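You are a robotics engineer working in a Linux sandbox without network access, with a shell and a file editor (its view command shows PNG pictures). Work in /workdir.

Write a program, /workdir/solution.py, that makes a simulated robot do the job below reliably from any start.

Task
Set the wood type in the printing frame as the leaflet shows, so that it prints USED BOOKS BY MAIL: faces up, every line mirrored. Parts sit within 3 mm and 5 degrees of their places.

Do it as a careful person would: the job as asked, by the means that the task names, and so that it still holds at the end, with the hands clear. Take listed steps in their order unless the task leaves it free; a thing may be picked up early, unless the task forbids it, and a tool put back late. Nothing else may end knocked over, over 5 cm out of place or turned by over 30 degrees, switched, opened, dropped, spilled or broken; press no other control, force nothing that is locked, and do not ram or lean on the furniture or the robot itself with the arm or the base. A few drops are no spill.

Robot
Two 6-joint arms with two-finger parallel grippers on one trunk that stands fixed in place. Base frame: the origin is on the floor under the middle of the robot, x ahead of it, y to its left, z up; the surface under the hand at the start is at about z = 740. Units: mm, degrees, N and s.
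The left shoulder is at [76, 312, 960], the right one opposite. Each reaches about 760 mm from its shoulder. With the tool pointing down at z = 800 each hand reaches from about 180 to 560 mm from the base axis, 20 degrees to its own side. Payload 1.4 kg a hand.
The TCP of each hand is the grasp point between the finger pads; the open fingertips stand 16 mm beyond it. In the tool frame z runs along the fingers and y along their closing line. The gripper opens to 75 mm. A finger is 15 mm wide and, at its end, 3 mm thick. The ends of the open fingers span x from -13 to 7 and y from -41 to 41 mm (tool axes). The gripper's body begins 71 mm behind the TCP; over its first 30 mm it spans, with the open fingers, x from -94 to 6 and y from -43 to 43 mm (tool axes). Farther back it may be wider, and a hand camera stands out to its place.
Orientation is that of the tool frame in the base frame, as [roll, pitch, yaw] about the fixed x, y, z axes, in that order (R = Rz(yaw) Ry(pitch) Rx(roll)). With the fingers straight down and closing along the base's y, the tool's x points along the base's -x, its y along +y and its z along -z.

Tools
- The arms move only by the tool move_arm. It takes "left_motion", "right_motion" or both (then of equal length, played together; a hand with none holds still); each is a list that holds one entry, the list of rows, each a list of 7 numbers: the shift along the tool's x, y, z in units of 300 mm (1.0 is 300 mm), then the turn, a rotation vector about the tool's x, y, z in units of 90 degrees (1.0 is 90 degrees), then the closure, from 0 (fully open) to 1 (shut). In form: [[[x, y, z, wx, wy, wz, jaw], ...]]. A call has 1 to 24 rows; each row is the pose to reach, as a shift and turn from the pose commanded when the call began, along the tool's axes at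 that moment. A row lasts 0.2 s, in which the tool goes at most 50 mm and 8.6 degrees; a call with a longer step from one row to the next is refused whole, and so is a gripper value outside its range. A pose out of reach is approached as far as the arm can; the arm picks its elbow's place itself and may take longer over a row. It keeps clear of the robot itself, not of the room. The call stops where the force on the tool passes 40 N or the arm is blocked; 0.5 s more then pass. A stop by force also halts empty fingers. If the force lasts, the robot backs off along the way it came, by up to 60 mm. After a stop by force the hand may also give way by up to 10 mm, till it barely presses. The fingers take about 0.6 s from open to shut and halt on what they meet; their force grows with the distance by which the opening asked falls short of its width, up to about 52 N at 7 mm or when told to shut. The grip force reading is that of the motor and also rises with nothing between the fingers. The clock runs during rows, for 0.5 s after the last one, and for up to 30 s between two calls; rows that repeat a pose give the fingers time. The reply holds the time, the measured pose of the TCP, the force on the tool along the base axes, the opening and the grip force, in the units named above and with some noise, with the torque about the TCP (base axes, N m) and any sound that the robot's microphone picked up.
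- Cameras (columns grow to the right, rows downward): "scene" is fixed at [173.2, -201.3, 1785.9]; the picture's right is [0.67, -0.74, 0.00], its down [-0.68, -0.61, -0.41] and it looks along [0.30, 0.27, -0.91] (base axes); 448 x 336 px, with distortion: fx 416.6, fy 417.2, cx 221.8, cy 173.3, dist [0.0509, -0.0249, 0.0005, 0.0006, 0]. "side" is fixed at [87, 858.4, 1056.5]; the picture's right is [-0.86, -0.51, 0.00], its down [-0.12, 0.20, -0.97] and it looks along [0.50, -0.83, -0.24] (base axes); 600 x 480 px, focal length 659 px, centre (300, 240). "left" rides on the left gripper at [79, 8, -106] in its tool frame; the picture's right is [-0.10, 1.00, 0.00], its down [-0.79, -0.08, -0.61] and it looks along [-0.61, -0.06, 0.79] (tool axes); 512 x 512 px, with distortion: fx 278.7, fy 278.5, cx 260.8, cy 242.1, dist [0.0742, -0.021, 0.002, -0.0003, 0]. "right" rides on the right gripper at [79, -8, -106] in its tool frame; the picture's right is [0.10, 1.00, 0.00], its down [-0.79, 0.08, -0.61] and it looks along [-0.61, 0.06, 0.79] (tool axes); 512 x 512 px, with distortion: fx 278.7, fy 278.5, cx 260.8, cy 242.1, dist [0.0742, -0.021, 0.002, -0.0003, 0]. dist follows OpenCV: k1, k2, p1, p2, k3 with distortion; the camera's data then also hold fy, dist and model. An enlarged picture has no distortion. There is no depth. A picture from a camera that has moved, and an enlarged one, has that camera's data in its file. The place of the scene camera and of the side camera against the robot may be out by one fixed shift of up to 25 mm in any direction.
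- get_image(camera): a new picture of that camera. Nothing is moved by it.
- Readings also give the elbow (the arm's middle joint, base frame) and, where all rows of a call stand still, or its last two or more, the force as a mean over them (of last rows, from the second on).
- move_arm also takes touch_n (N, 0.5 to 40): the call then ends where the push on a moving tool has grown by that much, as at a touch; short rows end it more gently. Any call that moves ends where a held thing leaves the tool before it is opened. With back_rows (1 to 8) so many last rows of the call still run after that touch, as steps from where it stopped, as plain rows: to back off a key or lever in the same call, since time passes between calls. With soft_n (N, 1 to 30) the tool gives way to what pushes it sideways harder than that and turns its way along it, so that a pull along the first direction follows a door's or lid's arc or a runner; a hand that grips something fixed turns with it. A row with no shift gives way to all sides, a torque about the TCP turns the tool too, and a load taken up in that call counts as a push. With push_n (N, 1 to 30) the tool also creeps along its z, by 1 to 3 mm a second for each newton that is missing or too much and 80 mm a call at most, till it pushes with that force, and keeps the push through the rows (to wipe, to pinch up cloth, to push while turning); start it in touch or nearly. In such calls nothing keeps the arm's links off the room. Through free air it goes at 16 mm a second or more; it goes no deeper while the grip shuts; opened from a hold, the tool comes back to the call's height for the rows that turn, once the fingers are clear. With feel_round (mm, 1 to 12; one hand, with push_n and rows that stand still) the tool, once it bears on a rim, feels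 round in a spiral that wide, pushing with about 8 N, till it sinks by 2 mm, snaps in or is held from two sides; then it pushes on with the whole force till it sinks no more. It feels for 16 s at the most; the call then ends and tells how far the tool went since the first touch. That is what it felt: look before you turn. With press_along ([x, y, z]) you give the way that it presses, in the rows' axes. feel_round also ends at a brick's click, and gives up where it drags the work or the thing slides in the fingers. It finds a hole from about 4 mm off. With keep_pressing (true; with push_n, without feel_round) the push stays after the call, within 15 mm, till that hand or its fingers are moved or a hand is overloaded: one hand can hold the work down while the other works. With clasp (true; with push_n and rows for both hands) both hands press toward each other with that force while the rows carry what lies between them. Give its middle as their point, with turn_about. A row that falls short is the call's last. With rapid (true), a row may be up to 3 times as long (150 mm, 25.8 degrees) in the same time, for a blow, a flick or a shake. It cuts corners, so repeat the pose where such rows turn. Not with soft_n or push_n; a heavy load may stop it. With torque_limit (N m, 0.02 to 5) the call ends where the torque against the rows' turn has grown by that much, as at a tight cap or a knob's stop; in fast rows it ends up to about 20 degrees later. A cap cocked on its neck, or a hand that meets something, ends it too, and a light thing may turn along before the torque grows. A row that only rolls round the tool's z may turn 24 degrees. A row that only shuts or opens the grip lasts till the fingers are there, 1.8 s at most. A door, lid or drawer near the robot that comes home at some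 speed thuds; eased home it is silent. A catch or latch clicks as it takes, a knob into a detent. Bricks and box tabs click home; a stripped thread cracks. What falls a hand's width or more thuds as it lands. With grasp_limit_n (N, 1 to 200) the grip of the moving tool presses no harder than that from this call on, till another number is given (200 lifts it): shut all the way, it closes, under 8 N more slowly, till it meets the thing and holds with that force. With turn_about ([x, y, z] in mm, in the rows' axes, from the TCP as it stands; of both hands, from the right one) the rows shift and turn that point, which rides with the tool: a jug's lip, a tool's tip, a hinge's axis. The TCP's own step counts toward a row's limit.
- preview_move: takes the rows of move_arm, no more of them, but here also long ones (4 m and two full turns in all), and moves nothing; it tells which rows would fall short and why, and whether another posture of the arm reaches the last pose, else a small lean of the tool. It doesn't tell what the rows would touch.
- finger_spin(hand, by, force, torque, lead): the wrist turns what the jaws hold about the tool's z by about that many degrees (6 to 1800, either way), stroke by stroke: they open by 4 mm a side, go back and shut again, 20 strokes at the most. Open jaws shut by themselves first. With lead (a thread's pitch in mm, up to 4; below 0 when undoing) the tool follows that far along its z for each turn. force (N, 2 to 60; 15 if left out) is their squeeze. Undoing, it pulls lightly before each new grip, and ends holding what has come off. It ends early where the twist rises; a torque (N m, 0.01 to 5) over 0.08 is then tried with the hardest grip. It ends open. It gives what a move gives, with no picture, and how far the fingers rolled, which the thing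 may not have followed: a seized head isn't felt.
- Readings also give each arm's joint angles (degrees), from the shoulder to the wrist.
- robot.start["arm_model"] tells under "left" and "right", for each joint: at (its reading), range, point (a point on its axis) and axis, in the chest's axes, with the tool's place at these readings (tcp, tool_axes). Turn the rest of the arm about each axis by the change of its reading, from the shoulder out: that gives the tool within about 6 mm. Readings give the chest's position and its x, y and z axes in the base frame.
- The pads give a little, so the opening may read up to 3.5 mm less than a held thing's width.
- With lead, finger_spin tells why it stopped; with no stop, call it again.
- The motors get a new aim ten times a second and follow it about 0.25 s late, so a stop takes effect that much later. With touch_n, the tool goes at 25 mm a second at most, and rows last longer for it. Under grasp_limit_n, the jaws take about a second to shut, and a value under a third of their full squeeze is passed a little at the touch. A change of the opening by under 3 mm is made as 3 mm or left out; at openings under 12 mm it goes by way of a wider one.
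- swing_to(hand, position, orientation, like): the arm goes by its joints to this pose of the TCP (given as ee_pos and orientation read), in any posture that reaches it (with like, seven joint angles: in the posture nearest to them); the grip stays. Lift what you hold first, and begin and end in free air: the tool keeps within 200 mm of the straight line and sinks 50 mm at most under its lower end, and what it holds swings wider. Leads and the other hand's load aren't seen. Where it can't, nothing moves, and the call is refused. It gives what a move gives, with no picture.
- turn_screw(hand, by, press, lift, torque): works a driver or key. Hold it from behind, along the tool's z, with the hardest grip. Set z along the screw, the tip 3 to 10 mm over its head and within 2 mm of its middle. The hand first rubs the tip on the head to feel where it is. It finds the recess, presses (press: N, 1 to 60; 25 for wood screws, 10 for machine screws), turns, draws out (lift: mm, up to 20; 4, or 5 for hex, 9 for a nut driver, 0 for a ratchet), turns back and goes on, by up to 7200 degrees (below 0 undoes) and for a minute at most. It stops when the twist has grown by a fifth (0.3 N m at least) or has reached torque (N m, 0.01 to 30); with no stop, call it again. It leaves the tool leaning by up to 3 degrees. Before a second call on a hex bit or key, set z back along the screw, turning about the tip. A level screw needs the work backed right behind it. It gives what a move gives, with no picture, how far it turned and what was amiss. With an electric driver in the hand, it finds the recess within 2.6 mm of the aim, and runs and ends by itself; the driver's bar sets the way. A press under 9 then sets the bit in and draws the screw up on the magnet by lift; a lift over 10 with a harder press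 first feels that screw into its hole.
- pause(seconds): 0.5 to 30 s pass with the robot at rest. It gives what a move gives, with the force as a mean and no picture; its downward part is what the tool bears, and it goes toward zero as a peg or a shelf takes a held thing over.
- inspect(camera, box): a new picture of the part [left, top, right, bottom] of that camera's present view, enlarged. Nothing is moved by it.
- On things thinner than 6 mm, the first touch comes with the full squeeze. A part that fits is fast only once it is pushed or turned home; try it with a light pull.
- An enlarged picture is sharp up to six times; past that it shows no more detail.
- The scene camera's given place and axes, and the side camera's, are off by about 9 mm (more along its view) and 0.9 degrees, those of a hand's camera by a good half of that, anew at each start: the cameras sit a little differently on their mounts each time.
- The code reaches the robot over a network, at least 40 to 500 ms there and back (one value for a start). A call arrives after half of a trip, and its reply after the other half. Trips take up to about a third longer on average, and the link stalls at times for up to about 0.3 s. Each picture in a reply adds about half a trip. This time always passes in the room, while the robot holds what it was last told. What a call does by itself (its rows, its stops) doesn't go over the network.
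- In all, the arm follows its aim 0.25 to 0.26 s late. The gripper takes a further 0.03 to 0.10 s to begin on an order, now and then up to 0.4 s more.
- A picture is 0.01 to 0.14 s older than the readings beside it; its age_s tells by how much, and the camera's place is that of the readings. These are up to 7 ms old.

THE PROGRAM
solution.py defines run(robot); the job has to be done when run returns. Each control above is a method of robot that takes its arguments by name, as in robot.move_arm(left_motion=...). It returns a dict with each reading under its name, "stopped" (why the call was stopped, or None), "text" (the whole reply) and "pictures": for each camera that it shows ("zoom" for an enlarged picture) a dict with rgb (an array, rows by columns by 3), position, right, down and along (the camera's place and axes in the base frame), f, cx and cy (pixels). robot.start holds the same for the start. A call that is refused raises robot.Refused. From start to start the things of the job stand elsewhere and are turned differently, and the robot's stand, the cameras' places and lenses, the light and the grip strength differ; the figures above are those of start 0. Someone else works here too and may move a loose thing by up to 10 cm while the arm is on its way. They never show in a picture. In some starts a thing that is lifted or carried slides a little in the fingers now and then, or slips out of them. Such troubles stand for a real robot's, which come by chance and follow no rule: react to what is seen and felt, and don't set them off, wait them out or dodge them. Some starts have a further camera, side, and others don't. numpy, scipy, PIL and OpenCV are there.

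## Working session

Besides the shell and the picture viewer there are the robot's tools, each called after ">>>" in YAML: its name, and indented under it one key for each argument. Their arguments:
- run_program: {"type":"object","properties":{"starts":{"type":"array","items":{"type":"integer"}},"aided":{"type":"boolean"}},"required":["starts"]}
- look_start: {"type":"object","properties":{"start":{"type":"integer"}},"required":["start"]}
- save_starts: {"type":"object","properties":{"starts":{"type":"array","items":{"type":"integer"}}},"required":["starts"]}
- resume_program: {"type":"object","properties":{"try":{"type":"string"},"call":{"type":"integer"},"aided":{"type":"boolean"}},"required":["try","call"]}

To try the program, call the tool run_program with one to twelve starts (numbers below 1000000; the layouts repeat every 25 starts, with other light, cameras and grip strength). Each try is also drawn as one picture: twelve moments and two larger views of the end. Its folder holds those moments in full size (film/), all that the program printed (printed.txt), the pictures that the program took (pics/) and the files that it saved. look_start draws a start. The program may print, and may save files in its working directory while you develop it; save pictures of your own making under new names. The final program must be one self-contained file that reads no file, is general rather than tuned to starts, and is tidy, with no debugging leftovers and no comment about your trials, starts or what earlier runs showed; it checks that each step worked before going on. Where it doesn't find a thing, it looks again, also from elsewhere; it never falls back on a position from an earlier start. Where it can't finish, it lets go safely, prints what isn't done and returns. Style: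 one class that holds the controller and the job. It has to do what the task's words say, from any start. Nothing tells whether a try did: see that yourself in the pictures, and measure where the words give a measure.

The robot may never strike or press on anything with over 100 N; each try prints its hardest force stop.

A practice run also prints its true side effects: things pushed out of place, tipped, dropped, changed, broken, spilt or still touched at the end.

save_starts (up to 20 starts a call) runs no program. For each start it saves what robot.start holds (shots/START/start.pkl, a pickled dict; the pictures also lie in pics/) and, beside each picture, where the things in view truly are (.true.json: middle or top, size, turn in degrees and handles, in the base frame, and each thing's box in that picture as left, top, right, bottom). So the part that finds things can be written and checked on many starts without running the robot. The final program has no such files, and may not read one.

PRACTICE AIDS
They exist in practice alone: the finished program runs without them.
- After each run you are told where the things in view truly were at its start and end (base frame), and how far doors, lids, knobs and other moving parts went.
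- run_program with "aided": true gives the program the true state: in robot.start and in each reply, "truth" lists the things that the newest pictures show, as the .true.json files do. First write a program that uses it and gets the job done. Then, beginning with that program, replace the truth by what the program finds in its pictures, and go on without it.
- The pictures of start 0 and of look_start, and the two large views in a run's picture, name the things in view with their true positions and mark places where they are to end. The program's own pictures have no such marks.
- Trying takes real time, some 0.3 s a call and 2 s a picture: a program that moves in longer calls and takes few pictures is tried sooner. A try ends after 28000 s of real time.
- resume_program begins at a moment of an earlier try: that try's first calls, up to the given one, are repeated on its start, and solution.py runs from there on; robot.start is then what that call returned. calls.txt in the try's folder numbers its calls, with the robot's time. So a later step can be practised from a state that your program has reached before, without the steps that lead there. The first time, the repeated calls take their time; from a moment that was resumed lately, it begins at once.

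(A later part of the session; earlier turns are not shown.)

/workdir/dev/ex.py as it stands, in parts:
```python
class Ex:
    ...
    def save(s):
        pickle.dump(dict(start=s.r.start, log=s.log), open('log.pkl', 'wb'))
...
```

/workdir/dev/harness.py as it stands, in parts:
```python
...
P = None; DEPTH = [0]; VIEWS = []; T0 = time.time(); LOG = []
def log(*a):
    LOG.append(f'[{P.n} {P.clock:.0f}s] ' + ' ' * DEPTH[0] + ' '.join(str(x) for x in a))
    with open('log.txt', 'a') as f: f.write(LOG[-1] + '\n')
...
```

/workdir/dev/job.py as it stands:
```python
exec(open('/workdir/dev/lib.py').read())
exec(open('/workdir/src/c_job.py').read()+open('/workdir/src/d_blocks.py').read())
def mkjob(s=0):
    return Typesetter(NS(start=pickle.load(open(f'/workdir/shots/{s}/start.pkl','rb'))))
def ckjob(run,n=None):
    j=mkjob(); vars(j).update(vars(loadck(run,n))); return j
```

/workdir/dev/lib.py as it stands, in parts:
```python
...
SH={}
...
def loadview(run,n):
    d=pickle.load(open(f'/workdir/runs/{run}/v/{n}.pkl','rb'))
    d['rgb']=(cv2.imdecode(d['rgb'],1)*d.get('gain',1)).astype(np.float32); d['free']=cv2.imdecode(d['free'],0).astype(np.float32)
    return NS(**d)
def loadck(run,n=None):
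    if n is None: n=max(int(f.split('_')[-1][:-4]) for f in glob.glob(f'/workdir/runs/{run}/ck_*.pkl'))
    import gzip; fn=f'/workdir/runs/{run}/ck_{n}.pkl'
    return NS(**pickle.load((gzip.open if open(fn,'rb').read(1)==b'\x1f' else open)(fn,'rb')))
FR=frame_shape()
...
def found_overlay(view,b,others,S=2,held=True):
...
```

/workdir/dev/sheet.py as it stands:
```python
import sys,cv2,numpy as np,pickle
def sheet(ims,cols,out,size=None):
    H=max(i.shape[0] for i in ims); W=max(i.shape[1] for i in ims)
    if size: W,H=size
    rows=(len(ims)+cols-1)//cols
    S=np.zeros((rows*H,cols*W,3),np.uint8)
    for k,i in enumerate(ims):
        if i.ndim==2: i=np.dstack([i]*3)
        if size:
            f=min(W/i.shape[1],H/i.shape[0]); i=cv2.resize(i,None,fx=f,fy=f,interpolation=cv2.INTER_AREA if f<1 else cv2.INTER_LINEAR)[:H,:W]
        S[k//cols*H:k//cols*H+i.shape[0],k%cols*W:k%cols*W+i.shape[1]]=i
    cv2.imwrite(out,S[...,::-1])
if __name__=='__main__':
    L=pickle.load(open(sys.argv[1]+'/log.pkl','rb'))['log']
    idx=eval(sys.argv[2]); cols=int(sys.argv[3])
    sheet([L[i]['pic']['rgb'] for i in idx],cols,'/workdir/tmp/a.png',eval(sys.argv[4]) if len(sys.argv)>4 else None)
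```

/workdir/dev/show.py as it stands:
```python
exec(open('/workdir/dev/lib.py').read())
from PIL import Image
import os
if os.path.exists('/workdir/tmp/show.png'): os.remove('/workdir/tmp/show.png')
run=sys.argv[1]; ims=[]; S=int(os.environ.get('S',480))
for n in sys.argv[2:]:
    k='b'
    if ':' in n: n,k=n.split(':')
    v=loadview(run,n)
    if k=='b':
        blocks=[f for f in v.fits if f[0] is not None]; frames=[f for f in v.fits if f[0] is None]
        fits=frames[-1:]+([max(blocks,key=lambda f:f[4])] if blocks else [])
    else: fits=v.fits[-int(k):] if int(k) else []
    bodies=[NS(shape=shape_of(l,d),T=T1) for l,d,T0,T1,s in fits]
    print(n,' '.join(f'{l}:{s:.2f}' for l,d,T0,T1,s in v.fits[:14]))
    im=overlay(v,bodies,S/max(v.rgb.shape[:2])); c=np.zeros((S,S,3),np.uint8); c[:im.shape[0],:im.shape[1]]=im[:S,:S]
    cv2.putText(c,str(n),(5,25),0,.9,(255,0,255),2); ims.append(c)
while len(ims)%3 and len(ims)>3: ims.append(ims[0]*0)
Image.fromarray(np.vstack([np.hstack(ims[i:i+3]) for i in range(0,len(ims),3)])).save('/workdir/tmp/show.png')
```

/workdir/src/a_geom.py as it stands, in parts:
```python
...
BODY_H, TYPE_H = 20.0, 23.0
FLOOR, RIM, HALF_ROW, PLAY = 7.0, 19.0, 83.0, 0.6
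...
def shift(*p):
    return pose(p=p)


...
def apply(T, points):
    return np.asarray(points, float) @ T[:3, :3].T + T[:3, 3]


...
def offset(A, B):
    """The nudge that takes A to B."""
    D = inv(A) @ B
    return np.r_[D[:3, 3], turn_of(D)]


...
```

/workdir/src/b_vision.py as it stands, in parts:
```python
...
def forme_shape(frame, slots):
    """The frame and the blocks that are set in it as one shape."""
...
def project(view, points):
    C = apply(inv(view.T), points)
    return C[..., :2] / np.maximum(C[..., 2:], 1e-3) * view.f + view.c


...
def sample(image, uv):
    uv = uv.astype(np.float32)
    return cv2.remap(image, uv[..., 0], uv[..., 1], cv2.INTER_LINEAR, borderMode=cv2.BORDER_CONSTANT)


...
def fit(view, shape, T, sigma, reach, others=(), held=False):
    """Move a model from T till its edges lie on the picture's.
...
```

View /workdir/runs/020_start0/film.png

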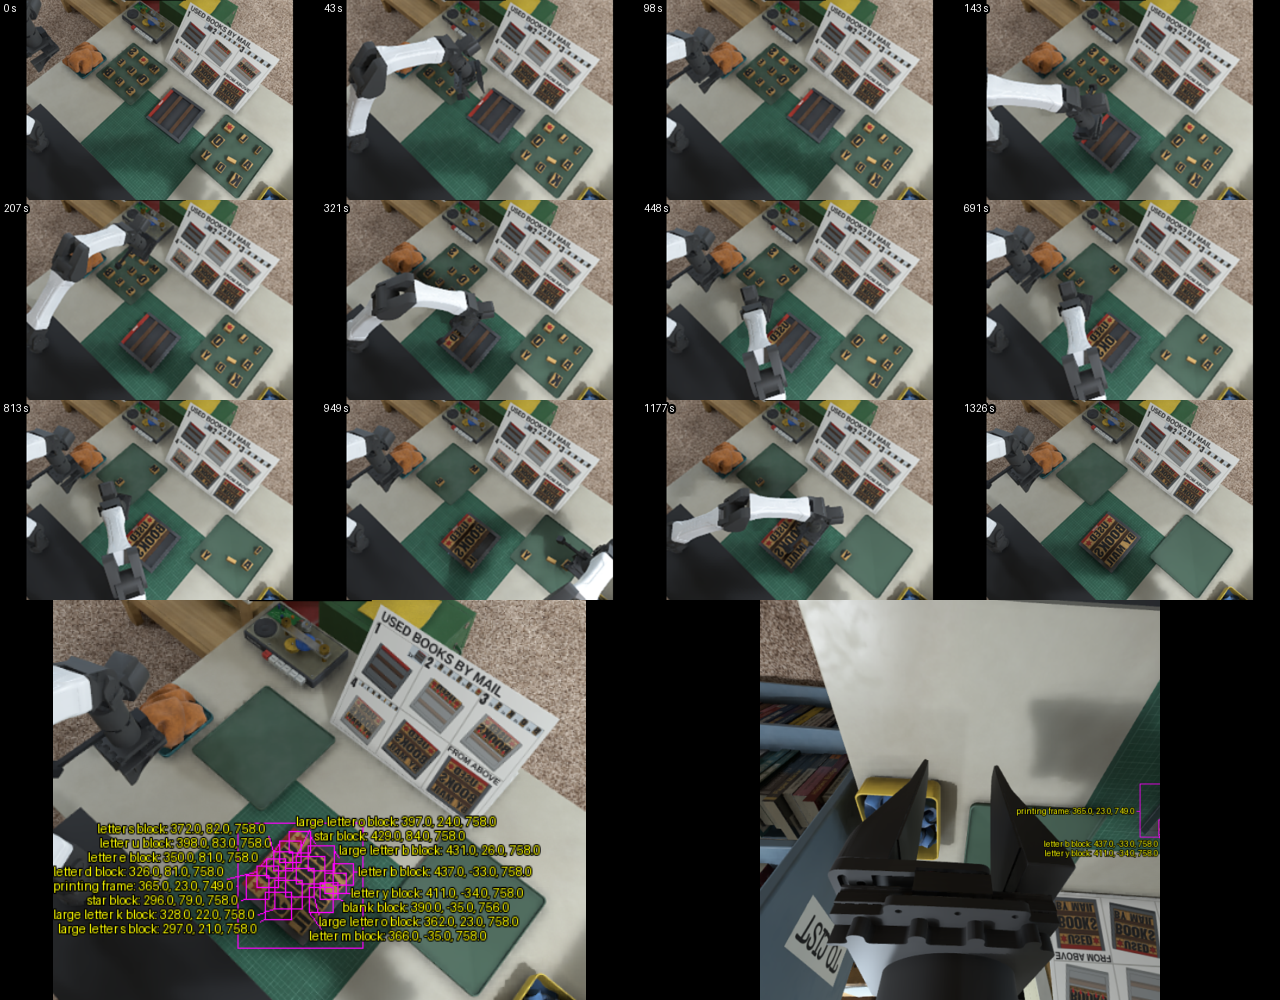

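```bash
cd /workdir && cat > dev/mis.py <<'EOF'
import sys
run=sys.argv[1]; back=int(sys.argv[2]) if len(sys.argv)>2 else 10; which=[int(a) for a in sys.argv[3:]]
L=open(f'/workdir/runs/{run}/log.txt').read().split('\n'); k=0
import re
def sq(l):
    l=re.sub(r' lead \[[^\]]*\]','',l); l=re.sub(r'np.float64','',l); l=re.sub(r'(?<=\S) +',' ',l); l=re.sub(r'^\[(\d+) \d+s\]',r'\1',l); return l[:170]
for i,l in enumerate(L):
    if '!!' in l and '!!' not in L[i-1]:
        k+=1
        if not which or k in which:
            print('-----',k); print('\n'.join(sq(x) for x in L[max(0,i-back):i+1]))
EOF
python3 dev/mis.py 020_start0 9; python3 dev/mis.py 020_start2 7
```

```text
----- 1
374 advance slot(large O,32,0)
374 plan {shape=large O T=<[ 560.3 -178.6 748.2] y-93.7 t0.5> score=0.89} slot(large O,32,0)
374 -> {cost=0.28 way={arm=right hold=<[-1.9 -0. 25.1] ty0.0 t0.5> width=48.00 slack=8 cost=0.28 direct=True} rest=None}
374 pick {shape=large O T=<[ 560.3 -178.6 748.2] y-93.7 t0.5> score=0.89} {arm=right hold=<[-1.9 -0. 25.1] ty0.0 t0.5> width=48.00 slack=8 cost=0.28 direct=True}
375 grip right ((64.0),) 64.4 0.2
376 drive left 14 <[260. 400. 910.] ty0.0 t0.0> miss [-0.5 0.8 1.6] [-0. 0.1 -0.3] F [-0.7, 0.3, 0.3] w 57.4
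378 drive right 20 <[ 560.5 -176.7 804.3] ty-93.7 t0.1> miss [-0.7 0.2 -0.6] [ 0.4 -0.2 0.7] F [-0.8, 0.0, -0.5] w 64.4
378 sight right {shape=large O T=<[ 560.3 -178.6 748.2] y-93.7 t0.5> score=0.89}
379 look right [ 560.3 -178.7 758.2] 60 f 751
379 !! sight RuntimeError('the large O block is no longer where it lay')
----- 2
676 hold [ -0.9 0.2 -25.2 -0.5 11.8 -0.8] score 0.89 10
676 held [ 3.2 -0.6 4.9 1. 9.1 0.3]
677 drive right 2 <[382.6 -28.8 772.9] ty3.7 t11.8> miss [7.2 1.1 2.4] [ 0.1 -1.9 0.3] F [2.4, 0.3, 5.3] w 35.3
677 release right 4.50
678 grip right ((45.0),) 45.4 0.1
679 drive right 1 <[391.4 -26.6 803.6] ty4.0 t14.4> miss [-0.9 -0.8 -1. ] [ 0.1 -0.1 0. ] F [-0.3, -0.2, -0.5] w 45.4
680 look right [393.7 -27.2 759. ] 90 f 472
680 row [-1.8 0.2 -0.6 0.2 0. 0.1] 0.74 7
680 seat slot(blank,22,-59) None [ 3.6 0.1 1. 0.1 -0.1 0.3] 0.42 face 0.87
680 !! insert RuntimeError('the blank block is not seen to sit in its slot')
----- 1
321 drive right 1 <[330.6 140.6 811. ] ty150.8 t0.1> miss [-0.2 -1.1 -3.7] [-0.3 0.1 0. ] F [-0.4, 0.0, -1.0] w 47.3
321 -> True
321 CK insert
321 insert right slot(large S,-68,0)
324 drive right 26 <[418.7 -87.9 812.4] ty-50.2 t9.0> miss [0.9 0.5 1.5] [0.1 0.2 0.1] F [1.2, -0.3, -1.1] w 47.3
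324 align right slot(large S,-68,0) <[-65. 2.4 47.8] y0.0 t9.0> [2.50,4,4,3,..]
325 look right [421.1 -93.1 759. ] 90 f 541
325 !! see_row RuntimeError('the frame is no longer where it stood')
----- 2
365 look right [421.1 -93.1 759. ] 90 f 491
365 row [-0.7 1.8 2.4 -0.4 -0.3 0.3] 0.59 7
365 hold [ -0. 0. -24.8 -1. -0.9 0.2] score 0.92 8
365 held [ 3. 2.5 19.1 9.2 -0.1 -0.3]
365 -> <[376.2 -42.2 742.3] y130.1 t0.5>
366 drive right 10 <[420.6 -89.5 777.5] ty-50.1 t0.8> miss [-1.1 -0.4 0.7] [-0.3 0.2 -0. ] F [-0.5, 0.6, 0.6] w 47.6
367 look right [421.1 -93.1 759. ] 90 f 462
367 !! see_row RuntimeError('the frame is no longer where it stood')
----- 3
404 look right [421.1 -93.1 759. ] 90 f 497
404 row [-0.6 1.8 2.3 -0.4 -0.3 0.4] 0.58 7
404 hold [ -2.9 0.8 -23.7 -0.3 -0.8 0.1] score 0.9 8
404 held [ 4. 3.1 19.4 9.2 -0.4 -0.4]
404 -> <[376.2 -42.2 742.3] y130.2 t0.5>
405 drive right 10 <[419.2 -86.9 777.2] ty-49.9 t0.5> miss [-1.1 -1.4 -1.4] [-0.4 -0.1 -0. ] F [-0.4, 0.5, -0.6] w 47.3
406 look right [421.1 -93.1 759. ] 90 f 461
406 !! see_row RuntimeError('the frame is no longer where it stood')
----- 4
557 plan {shape=L T=<[ 371.3 -280.9 740. ] y-29.9 t0.0> score=0.99} slot(L,-72,-59)
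557 -> {cost=0.00 way={arm=right hold=<[-2. -0. 25.] ty0.0 t0.0> width=36.00 slack=8 cost=0.00 direct=True} rest=None}
557 pick {shape=L T=<[ 371.3 -280.9 740. ] y-29.9 t0.0> score=0.99} {arm=right hold=<[-2. -0. 25.] ty0.0 t0.0> width=36.00 slack=8 cost=0.00 direct=True}
558 grip right ((52.0),) 51.7 0.0
559 drive right 16 <[ 369.5 -279.9 796. ] ty-29.9 t0.0> miss [-0.2 0.3 1.1] [ 0.2 -0. 0.3] F [-0.8, 0.6, -0.3] w 51.7
559 sight right {shape=L T=<[ 371.3 -280.9 740. ] y-29.9 t0.0> score=0.99}
560 look right [ 371.3 -280.9 750. ] 60 f 782
560 !! sight RuntimeError('the L block is no longer where it lay')
----- 5
573 plan {shape=L T=<[ 372.2 -277.6 740.7] y-29.9 t0.3> score=0.88} slot(L,-72,-59)
573 -> {cost=1.00 way={arm=right hold=<[-1.9 -0. 25.1] ty0.0 t0.3> width=36.00 slack=8 cost=1.00 direct=True} rest=None}
573 pick {shape=L T=<[ 372.2 -277.6 740.7] y-29.9 t0.3> score=0.88} {arm=right hold=<[-1.9 -0. 25.1] ty0.0 t0.3> width=36.00 slack=8 cost=1.00 direct=True}
574 grip right ((52.0),) 51.7 0.2
575 drive right 10 <[ 370.5 -276.6 796.7] ty-29.9 t0.0> miss [-0.6 -0.5 0.8] [ 0.2 -0.2 0.2] F [-0.2, 0.1, 0.9] w 51.7
575 sight right {shape=L T=<[ 372.2 -277.6 740.7] y-29.9 t0.3> score=0.88}
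576 look right [ 372.3 -277.6 750.7] 60 f 779
576 !! sight RuntimeError('the L block is no longer where it lay')
----- 6
591 drive right 10 <[ 370.5 -276.6 796.6] ty-30.0 t0.0> miss [-0.5 1.2 1.1] [-0. -0.2 0.2] F [-0.6, -0.4, -0.1] w 51.7
591 sight right {shape=L T=<[ 372.2 -277.6 740.6] y-30.0 t0.3> score=0.87}
592 look right [ 372.3 -277.6 750.6] 60 f 779
592 -> True
593 drive right 1 <[ 370.5 -278.6 798.2] ty-29.8 t0.3> miss [-0.4 0.4 -0.3] [ 0.2 0. -0.1] F [0.0, 0.2, 0.4] w 51.7
593 sight right {shape=L T=<[ 372.3 -279.6 742.1] y-29.8 t0.0> score=0.87}
594 look right [ 372.3 -279.6 752.1] 60 f 774
594 !! sight RuntimeError('the L block is no longer where it lay')
```

```bash
cd /workdir && S=520 python3 dev/show.py 020_start0 379:0 676 680 && cp tmp/show.png tmp/a.png && S=520 python3 dev/show.py 020_start2 325:1 560:0 594:0 && python3 -c "
from PIL import Image; import numpy as np
Image.fromarray(np.vstack([np.array(Image.open('/workdir/tmp/'+f)) for f in ('a.png','show.png')])).save('/workdir/tmp/b.png')"
```

```text
379 
676 None:0.74 None:0.72 None:0.36 None:0.30 None:0.72 None:0.75 None:0.71  :0.79  :0.77  :0.89
680 None:0.74 None:0.74 None:0.42 None:0.71 None:0.74 None:0.74 None:0.74  :0.41  :0.42
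325 None:0.46 None:0.54 None:0.46 None:0.40 None:0.54 None:0.51 None:0.33
560 L:0.51
594 L:0.53
```

View /workdir/tmp/b.png

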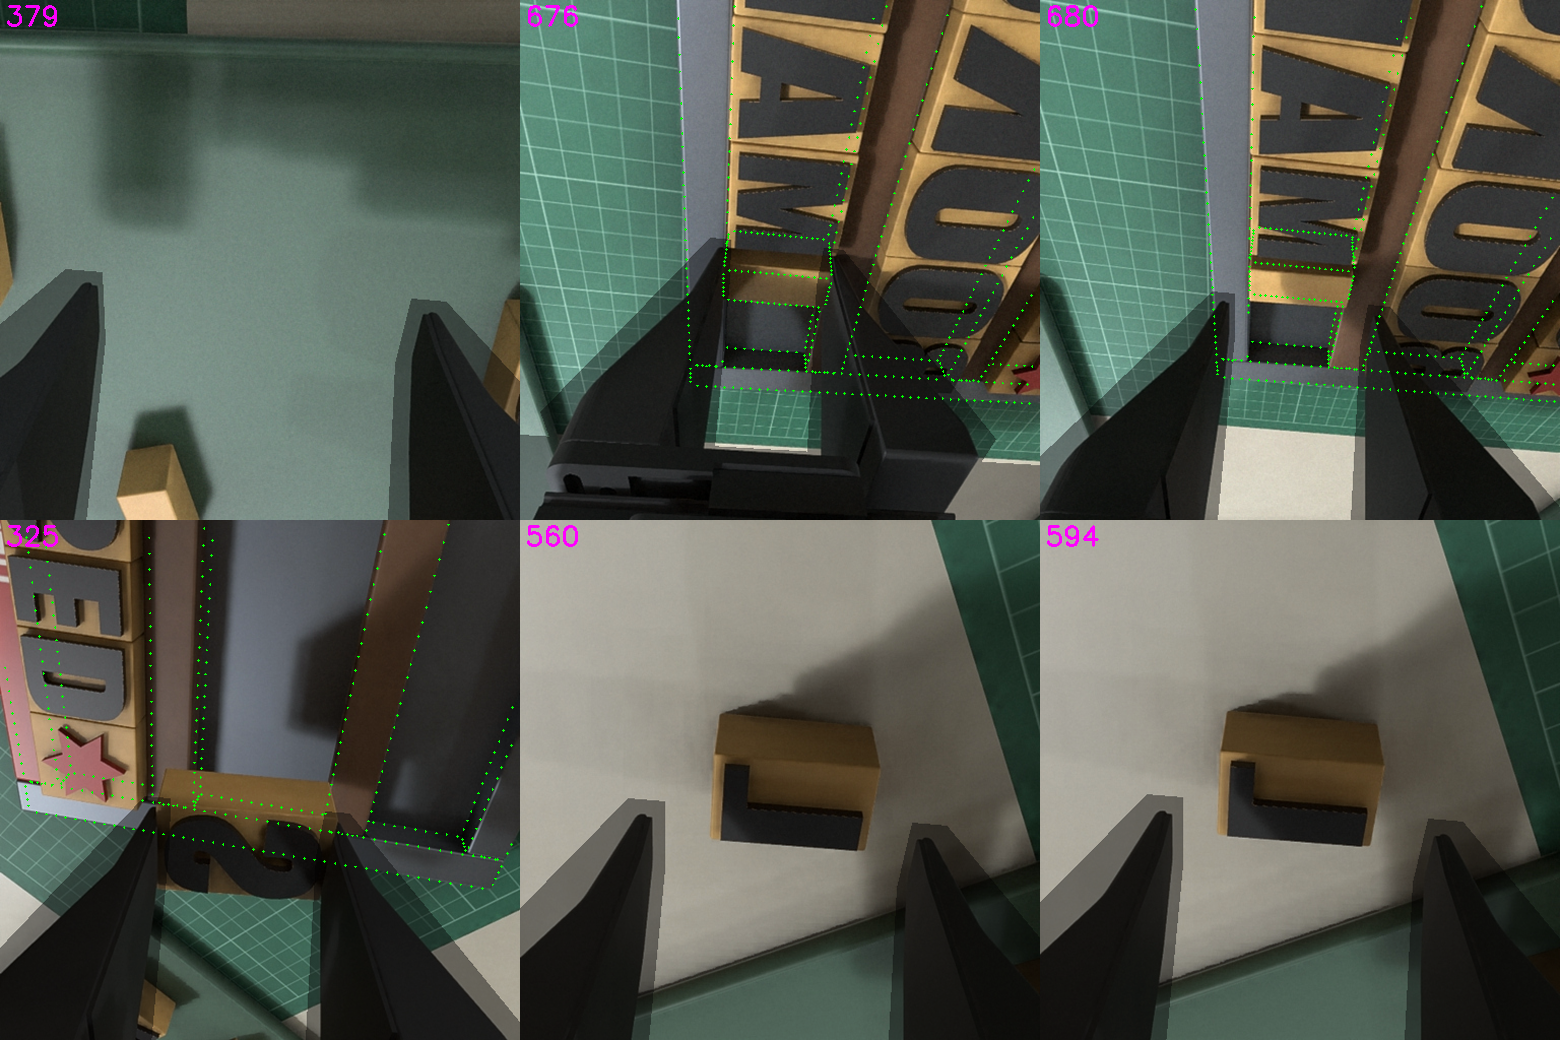

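```bash
cd /workdir && grep -n "large O" runs/020_start0/log.txt | cut -c1-190 | head -24; cat > dev/edges.py <<'EOF'
exec(open('/workdir/dev/job.py').read())
from PIL import Image
def ckbefore(run,n): return max(int(f.split('_')[-1][:-4]) for f in glob.glob(f'/workdir/runs/{run}/ck_*.pkl') if int(f.split('_')[-1][:-4])<int(n))
ims=[]
for a in sys.argv[1:]:
    run,n,kind=a.split(':'); v=loadview(run,n); ck=loadck(run,ckbefore(run,n))
    for s in ck.slots: s.shape=SH[s.shape.letter,s.shape.depth]
    F=forme_shape(FR,ck.slots)
    fr=[f for f in v.fits if f[0] is None]; bl=[f for f in v.fits if f[0] is not None]
    frame=NS(shape=F,T=max(fr,key=lambda f:f[4])[3]) if fr else None
    if bl: f=max(bl,key=lambda f:f[4]); block=NS(shape=SH[f[:2]],T=f[3])
    else: block=next((NS(shape=SH[l,d],T=T) for l,d,T in v.last[1] if l is not None),None)
    b,o=(frame,block) if kind=='f' else (block,frame)
    o=[o] if o else []
    r=fit(v,b.shape,b.T,[4,4,3,.5,.5,1] if kind=='f' else [3,3,3,2,2,3],1,o,kind=='h'); print(a,round(r.score,2),offset(b.T,r.T))
    ims.append(found_overlay(v,r,o,600/v.rgb.shape[0],kind=='h')[:600,:600])
ims=[np.pad(i,((0,600-i.shape[0]),(0,600-i.shape[1]),(0,0))) for i in ims]
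while len(ims)%3 and len(ims)>3: ims.append(ims[0]*0)
Image.fromarray(np.vstack([np.hstack(ims[i:i+3]) for i in range(0,len(ims),3)])).save('/workdir/tmp/show.png')
EOF
python3 dev/edges.py 020_start2:325:f 020_start2:560:b 020_start0:680:b
```

```text
177:[105 193s]    identify [ 561.6 -178.5  740. ] {shape=large O T=<[ 560.3 -178.6  748.2] y86.3 t0.5> score=0.89} [('O', 48, -94, 0.89), ('O', 48, 86, 0.89), ('I', 36, 177, 0.56), ('I', 36,
182:[106 193s]    identify [554.9 257.6 740. ] {shape=large O T=<[553.6 255.9 747.7] y-93.8 t0.7> score=1.00} [('O', 48, -94, 1.0), ('O', 48, 86, 1.0), ('B', 48, 86, 0.66)]
707:[346 584s] advance slot(large O,-4,0)
708:[346 584s]  plan {shape=large O T=<[ 560.3 -178.6  748.2] y-93.7 t0.5> score=0.89} slot(large O,-4,0)
710:[346 584s]  plan {shape=large O T=<[553.6 255.9 747.7] y-93.8 t0.7> score=1.00} slot(large O,-4,0)
712:[346 584s]  pick {shape=large O T=<[553.6 255.9 747.7] y-93.8 t0.7> score=1.00} {arm=left hold=<[-2.1  0.  25.2] ty0.0 t0.6> width=48.00 slack=8 cost=0.00 direct=True}
716:[349 595s]   sight left {shape=large O T=<[553.6 255.9 747.7] y-93.8 t0.7> score=1.00}
721:[352 598s]   sight left {shape=large O T=<[553.8 258.7 743.6] y-93.8 t0.0> score=1.00}
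730:[357 605s]  insert left slot(large O,-4,0)
732:[359 611s]   align left slot(large O,-4,0) <[ 1.4  2.4 47.8] y0.0 t9.0> [2.50,4,4,3,..]
748:[367 621s]   align left slot(large O,-4,0) <[ 1.4  2.4 25.8] y0.0 t9.0> [1.50,1.20,1.20,1.50,..]
765:[374 632s]   seat slot(large O,-4,0) 1.02 [ 1.  -0.3  0.7  0.2  0.5  0.1] 0.99 face 0.91
767:[374 632s] advance slot(large O,32,0)
768:[374 632s]  plan {shape=large O T=<[ 560.3 -178.6  748.2] y-93.7 t0.5> score=0.89} slot(large O,32,0)
770:[374 632s]  pick {shape=large O T=<[ 560.3 -178.6  748.2] y-93.7 t0.5> score=0.89} {arm=right hold=<[-1.9 -0.  25.1] ty0.0 t0.5> width=48.00 slack=8 cost=0.28 direct=True}
774:[378 645s]   sight right {shape=large O T=<[ 560.3 -178.6  748.2] y-93.7 t0.5> score=0.89}
776:[379 645s]    !! sight RuntimeError('the large O block is no longer where it lay')
777:[379 645s]   !! pick RuntimeError('the large O block is no longer where it lay')
778:[379 645s]  !! advance RuntimeError('the large O block is no longer where it lay')
805:[386 653s]   seat slot(large O,-4,0) 1.41 [ 1.4 -0.2  0.   0.3 -0.6 -0.1] 0.99 face 0.87
806:[386 653s]   seat slot(large O,32,0) None [-1.3 -0.  -0.2 -0.1 -0.3  0.3] 0.1 face 0.87
838:[395 653s]    identify [ 650.5 -227.2  740. ] {shape=large O T=<[ 651.3 -210.7  749.4] y89.3 t0.3> score=0.97} [('O', 48, 89, 0.97), ('O', 48, -91, 0.96)]
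842:[395 653s] advance slot(large O,32,0)
843:[395 653s]  plan {shape=large O T=<[ 651.3 -210.7  749.4] y-90.7 t0.3> score=0.97} slot(large O,32,0)
020_start2:325:f 0.52 [ 0.18 -0.07  0.25 -0.05 -0.24  0.02]
020_start2:560:b 0.51 [-0.07 -0.03  0.03 -0.08  0.12 -0.08]
020_start0:680:b 0.45 [-0.54  0.03  0.56  0.02 -0.12  0.17]
```

View /workdir/tmp/show.png

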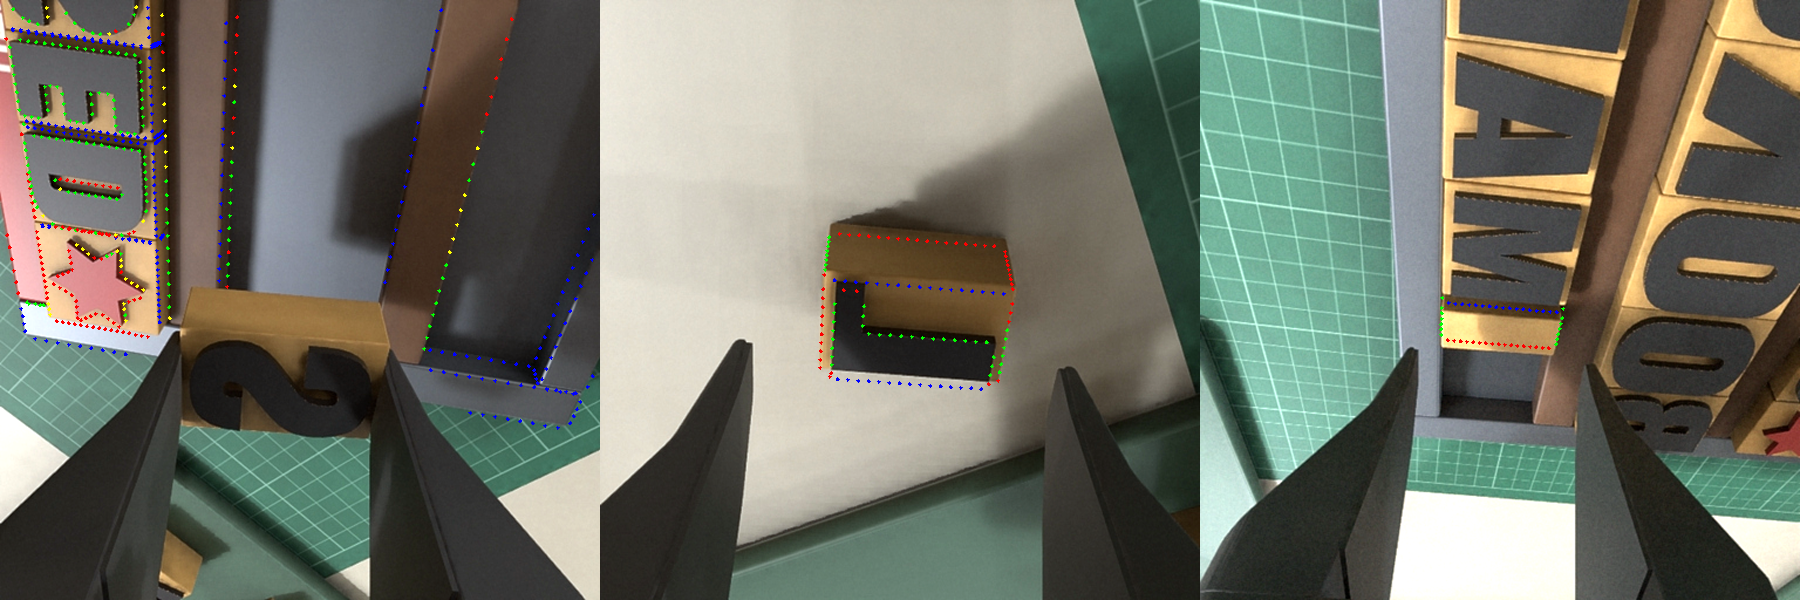

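```bash
cd /workdir && cat > dev/t22.py <<'EOF'
exec(open('/workdir/dev/lib.py').read())
from PIL import Image
import collections
sc=collections.defaultdict(list); best={}
for run in ('020_start0','020_start1','020_start2','020_start3'):
    L=open(f'/workdir/runs/{run}/log.txt').read().split('\n')
    for i,l in enumerate(L):
        if ' sight ' in l and '!!' not in l and 'look' in L[i+1]:
            n=L[i+1].split()[0][1:]
            d=pickle.load(open(f'/workdir/runs/{run}/v/{n}.pkl','rb'))
            if d['fits']:
                f=max(d['fits'],key=lambda f:f[4]); sc[f[:2]].append(round(float(f[4]),2))
                if f[4]>best.get(f[:2],(0,))[0]: best[f[:2]]=(f[4],run,n,f[3])
for k,v in sc.items(): print(k,len(v),np.percentile(v,[0,25,50,100]))
ims=[]
for k in (('L',36),('I',36),('E',36)):
    s,run,n,T=best[k]; v=loadview(run,n); print(k,run,n,s)
    t=np.arange(-200,200)*.1; x,y=np.meshgrid(t,-t)
    im=np.clip(sample(v.rgb,project(v,apply(T,np.stack([x,y,0*x+TYPE_H],-1))))*1.6,0,255).astype(np.uint8)
    for g in SH[k].glyph: cv2.polylines(im,[np.round(g*[10,-10]+200).astype(np.int32)],True,(0,255,0),1)
    ims.append(np.vstack([im,cv2.resize(found_overlay(v,NS(shape=SH[k],T=T),[],2,False)[250:750,250:750],(400,400))]))
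Image.fromarray(np.hstack(ims)).save('/workdir/tmp/show.png')
EOF
python3 dev/t22.py
```

```text
('*', 36) 23 [0.8  0.92 0.94 0.99]
('D', 36) 6 [0.97 0.97 0.98 1.  ]
('E', 36) 9 [0.95 0.97 0.98 1.  ]
('S', 36) 7 [0.94 0.95 0.97 0.98]
('U', 36) 7 [0.98 0.99 1.   1.  ]
('S', 48) 15 [0.88 0.96 0.98 0.99]
('K', 48) 8 [0.98 0.99 0.99 0.99]
('O', 48) 21 [0.91 0.97 0.99 1.  ]
('B', 48) 8 [0.9  0.94 0.98 1.  ]
('L', 36) 15 [0.51 0.6  0.96 1.  ]
('I', 36) 13 [0.78 0.85 0.99 1.  ]
('A', 36) 7 [0.97 0.98 0.99 1.  ]
('M', 36) 12 [0.83 0.94 0.95 1.  ]
(' ', 36) 12 [0.93 1.   1.   1.  ]
('Y', 36) 8 [0.91 0.97 0.99 1.  ]
('B', 36) 6 [0.9  0.98 0.99 1.  ]
('L', 36) 020_start0 478 1.0
('I', 36) 020_start0 518 1.0
('E', 36) 020_start3 185 1.0
```

View /workdir/tmp/show.png

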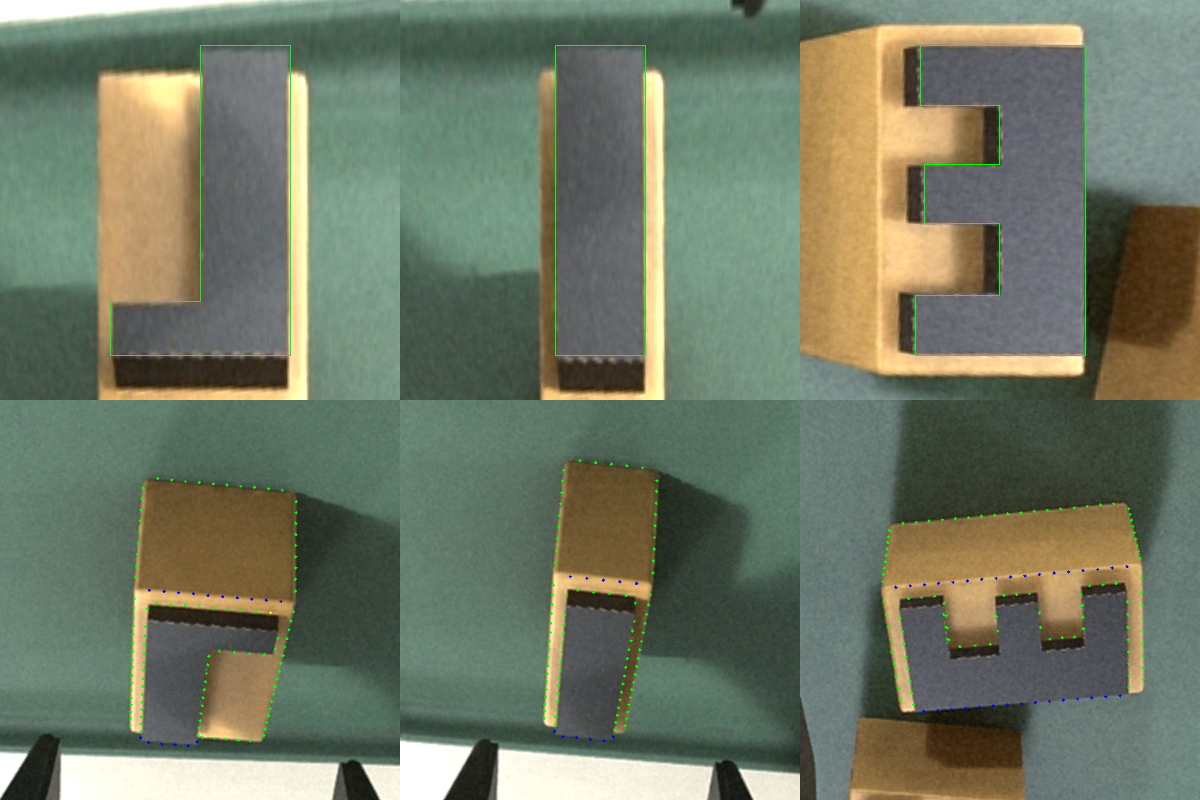

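```bash
cd /workdir && cat > dev/t23.py <<'EOF'
exec(open('/workdir/dev/lib.py').read())
for n in (560,576,594):
    v=loadview('020_start2',n); l,d,T0,T1,s=v.fits[0]; sh=SH[l,d]
    print(n,offset(T0,T1),s)
    for dx,dy,r in ((0,0,3),(0,0,5),(0,0,1.5),(2,0,3),(-2,0,3),(0,2,3),(0,-2,3)):
        b=fit(v,sh,T0@shift(dx,dy,0),[8,8,5,2,2,10],r); print('   ',dx,dy,r,offset(T0,b.T),round(b.score,2))
def ckbefore(run,n): return max(int(f.split('_')[-1][:-4]) for f in glob.glob(f'/workdir/runs/{run}/ck_*.pkl') if int(f.split('_')[-1][:-4])<int(n))
run,n='020_start0',680
v=loadview(run,n); ck=loadck(run,ckbefore(run,n)); F=forme_shape(FR,ck.slots); T=max([f for f in v.fits if f[0] is None],key=lambda f:f[4])[3]
s=ck.slots[15]; P=T@shift(s.x,s.y,FLOOR)
for g,r in ((.5,2.5),(4,2.5),(2,1),(2,4),(1,1),(3,1),(5,1)):
    b=fit(v,s.shape,P@shift(g,0,0),[3,1,2,2,2,2],r,[NS(shape=F,T=T)]); print(g,r,offset(P,b.T),round(b.score,2))
print([round(x.seat[0,3]-x.x,1) for x in ck.slots if x.seat is not None])
EOF
python3 dev/t23.py; grep -n 'seat slot(blank' runs/020_start*/log.txt | cut -c1-170 | grep -v 'face 0.0'
```

```text
560 [ 0.61 -0.05  0.89 -0.52  0.18  0.69] 0.5120872433603398
    0 0 3 [ 0.59 -0.05  0.9  -0.51  0.2   0.69] 0.51
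    0 0 5 [ 0.59 -0.05  0.9  -0.51  0.2   0.69] 0.51
    0 0 1.5 [ 0.59 -0.05  0.9  -0.51  0.2   0.69] 0.51
    2 0 3 [ 0.63 -0.05  0.88 -0.51  0.14  0.72] 0.51
    -2 0 3 [-1.21  0.01  0.93 -0.39  0.44  0.27] 0.76
    0 2 3 [ 0.59 -0.05  0.89 -0.51  0.2   0.7 ] 0.51
    0 -2 3 [ 0.58 -0.05  0.91 -0.52  0.19  0.67] 0.51
576 [ 1.   -0.23  0.68 -0.68  0.19  0.67] 0.5320022814950152
    0 0 3 [ 1.01 -0.22  0.67 -0.66  0.2   0.7 ] 0.53
    0 0 5 [ 0.98 -0.23  0.71 -0.66  0.17  0.64] 0.53
    0 0 1.5 [ 1.02 -0.22  0.66 -0.66  0.2   0.7 ] 0.53
    2 0 3 [ 1.04 -0.23  0.66 -0.68  0.14  0.69] 0.53
    -2 0 3 [ 0.93 -0.23  0.75 -0.65  0.23  0.61] 0.53
    0 2 3 [ 1.   -0.22  0.68 -0.65  0.19  0.69] 0.53
    0 -2 3 [ 1.01 -0.22  0.67 -0.66  0.19  0.7 ] 0.53
594 [ 1.18 -0.21  1.49 -0.4   0.16  0.42] 0.5251726598842321
    0 0 3 [ 1.18 -0.21  1.47 -0.39  0.21  0.43] 0.53
    0 0 5 [ 1.17 -0.23  1.47 -0.4   0.19  0.27] 0.54
    0 0 1.5 [ 1.03 -0.28 -0.88 -0.33  0.11 -0.06] 0.7
    2 0 3 [ 1.19 -0.27  1.33 -0.41  0.33  0.09] 0.6
    -2 0 3 [ 1.17 -0.2   1.48 -0.39  0.23  0.46] 0.53
    0 2 3 [ 1.18 -0.2   1.47 -0.38  0.2   0.46] 0.53
    0 -2 3 [ 1.17 -0.24  1.47 -0.41  0.19  0.25] 0.54
0.5 2.5 [ 0.5   0.06  0.95  0.08 -0.09 -0.05] 0.41
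4 2.5 [ 3.57  0.06  0.98  0.11 -0.15  0.27] 0.42
2 1 [ 2.    0.03  0.8   0.09 -0.08  0.04] 0.38
2 4 [ 1.2   0.03  0.98 -0.01 -0.22  0.18] 0.33
1 1 [ 1.    0.06  0.96  0.08 -0.08 -0.06] 0.41
3 1 [ 2.98  0.09  1.26  0.11 -0.02  0.15] 0.45
5 1 [ 4.87  0.04  1.1   0.04 -0.1   0.43] 0.48
[np.float64(0.9), np.float64(0.9), np.float64(0.9), np.float64(0.9), np.float64(0.9), np.float64(1.9), np.float64(0.6), np.float64(0.6), np.float64(0.6), np.float64(0.6), np.float64(0.6), np.float64(0.9), np.float64(0.9), np.float64(0.9), np.float64(1.9)]
runs/020_start0/log.txt:812:[386 653s]   seat slot(blank,22,-59) None [ 4. -0.  0. -0.  0.  0.] 0.0 face 0.87
runs/020_start0/log.txt:1410:[680 1144s]   seat slot(blank,22,-59) None [ 3.6  0.1  1.   0.1 -0.1  0.3] 0.42 face 0.87
runs/020_start0/log.txt:1446:[686 1152s]   seat slot(blank,22,-59) None [ 3.5  0.1  0.  -0.1 -0.1 -0. ] 0.24 face 0.79
runs/020_start0/log.txt:1527:[722 1221s]   seat slot(blank,22,-59) 1.50 [ 1.5 -0.3  1.5  0.3 -0.1 -0.3] 0.97 face 0.98
runs/020_start0/log.txt:1655:[775 1326s]  seat slot(blank,22,-59) 0.20 [ 0.2 -0.2 -0.2  0.2 -0.  -0.1] 1.0 face 0.99
runs/020_start1/log.txt:386:[180 353s]   seat slot(blank,22,-59) None [ 4.  -0.   0.1  0.1  0.   0. ] 0.0 face 0.84
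runs/020_start1/log.txt:1399:[657 1255s]   seat slot(blank,22,-59) 1.39 [ 1.4 -0.1 -0.6 -0.2 -0.2  0.9] 0.86 face 0.93
runs/020_start1/log.txt:1532:[713 1364s]  seat slot(blank,22,-59) None [ 4.6  0.1 -0.1 -0.1  0.1  0. ] 0.25 face 0.76
runs/020_start1/log.txt:1537:[715 1373s]   seat slot(blank,22,-59) 0.84 [ 0.8  0.   0.3 -0.2 -0.3  0. ] 1.0 face 1.0
runs/020_start2/log.txt:669:[336 586s]   seat slot(blank,22,-59) None [ 4. -0. -0. -0.  0. -0.] 0.0 face 0.83
runs/020_start2/log.txt:790:[378 648s]   seat slot(blank,22,-59) None [ 0.3  0.   0.  -0.  -0.  -0. ] 0.0 face 0.82
runs/020_start2/log.txt:912:[420 713s]   seat slot(blank,22,-59) None [ 0.5  0.   0.  -0.  -0.  -0. ] 0.0 face 0.82
runs/020_start2/log.txt:1250:[566 988s]   seat slot(blank,22,-59) None [ 3.8 -0.   0.   0.  -0.   0. ] 0.0 face 0.88
runs/020_start2/log.txt:1316:[582 1009s]   seat slot(blank,22,-59) None [ 4.3  0.  -0.   0.   0.1  0. ] 0.0 face 0.9
runs/020_start2/log.txt:1386:[600 1031s]   seat slot(blank,22,-59) None [ 4. -0. -0. -0.  0. -0.] 0.0 face 0.89
runs/020_start2/log.txt:1704:[756 1315s]   seat slot(blank,22,-59) 3.50 [ 3.5 -0.2  1.1 -0.1 -0.3  0.3] 1.0 face 1.0
runs/020_start2/log.txt:1831:[812 1426s]  seat slot(blank,22,-59) 4.08 [ 4.1  0.  -0.  -0.   0.   0.1] 0.75 face 0.99
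runs/020_start3/log.txt:730:[361 600s]   seat slot(blank,22,-59) None [ 0.5  0.  -0.  -0.   0.   0. ] 0.0 face 0.82
runs/020_start3/log.txt:927:[441 734s]   seat slot(blank,22,-59) None [ 0.5 -0.   0.   0.  -0.  -0. ] 0.0 face 0.8
runs/020_start3/log.txt:1012:[466 769s]   seat slot(blank,22,-59) None [ 0.5 -0.   0.   0.   0.   0. ] 0.0 face 0.8
runs/020_start3/log.txt:1613:[746 1239s]   seat slot(blank,22,-59) None [ 4.   0.1 -0.1 -0.1 -0.  -0. ] 0.0 face 0.67
runs/020_start3/log.txt:1682:[775 1292s]   seat slot(blank,22,-59) 0.62 [ 0.6  0.1  0.   0.2  0.  -0. ] 0.72 face 0.85
runs/020_start3/log.txt:1839:[849 1423s]  seat slot(blank,22,-59) None [ 4.1 -0.2  0.3  0.2  0.   0. ] 0.24 face 0.67
runs/020_start3/log.txt:1844:[851 1432s]   seat slot(blank,22,-59) 0.35 [ 4.  -0.3  0.4  0.3 -0.  -0. ] 0.75 face 0.99
```

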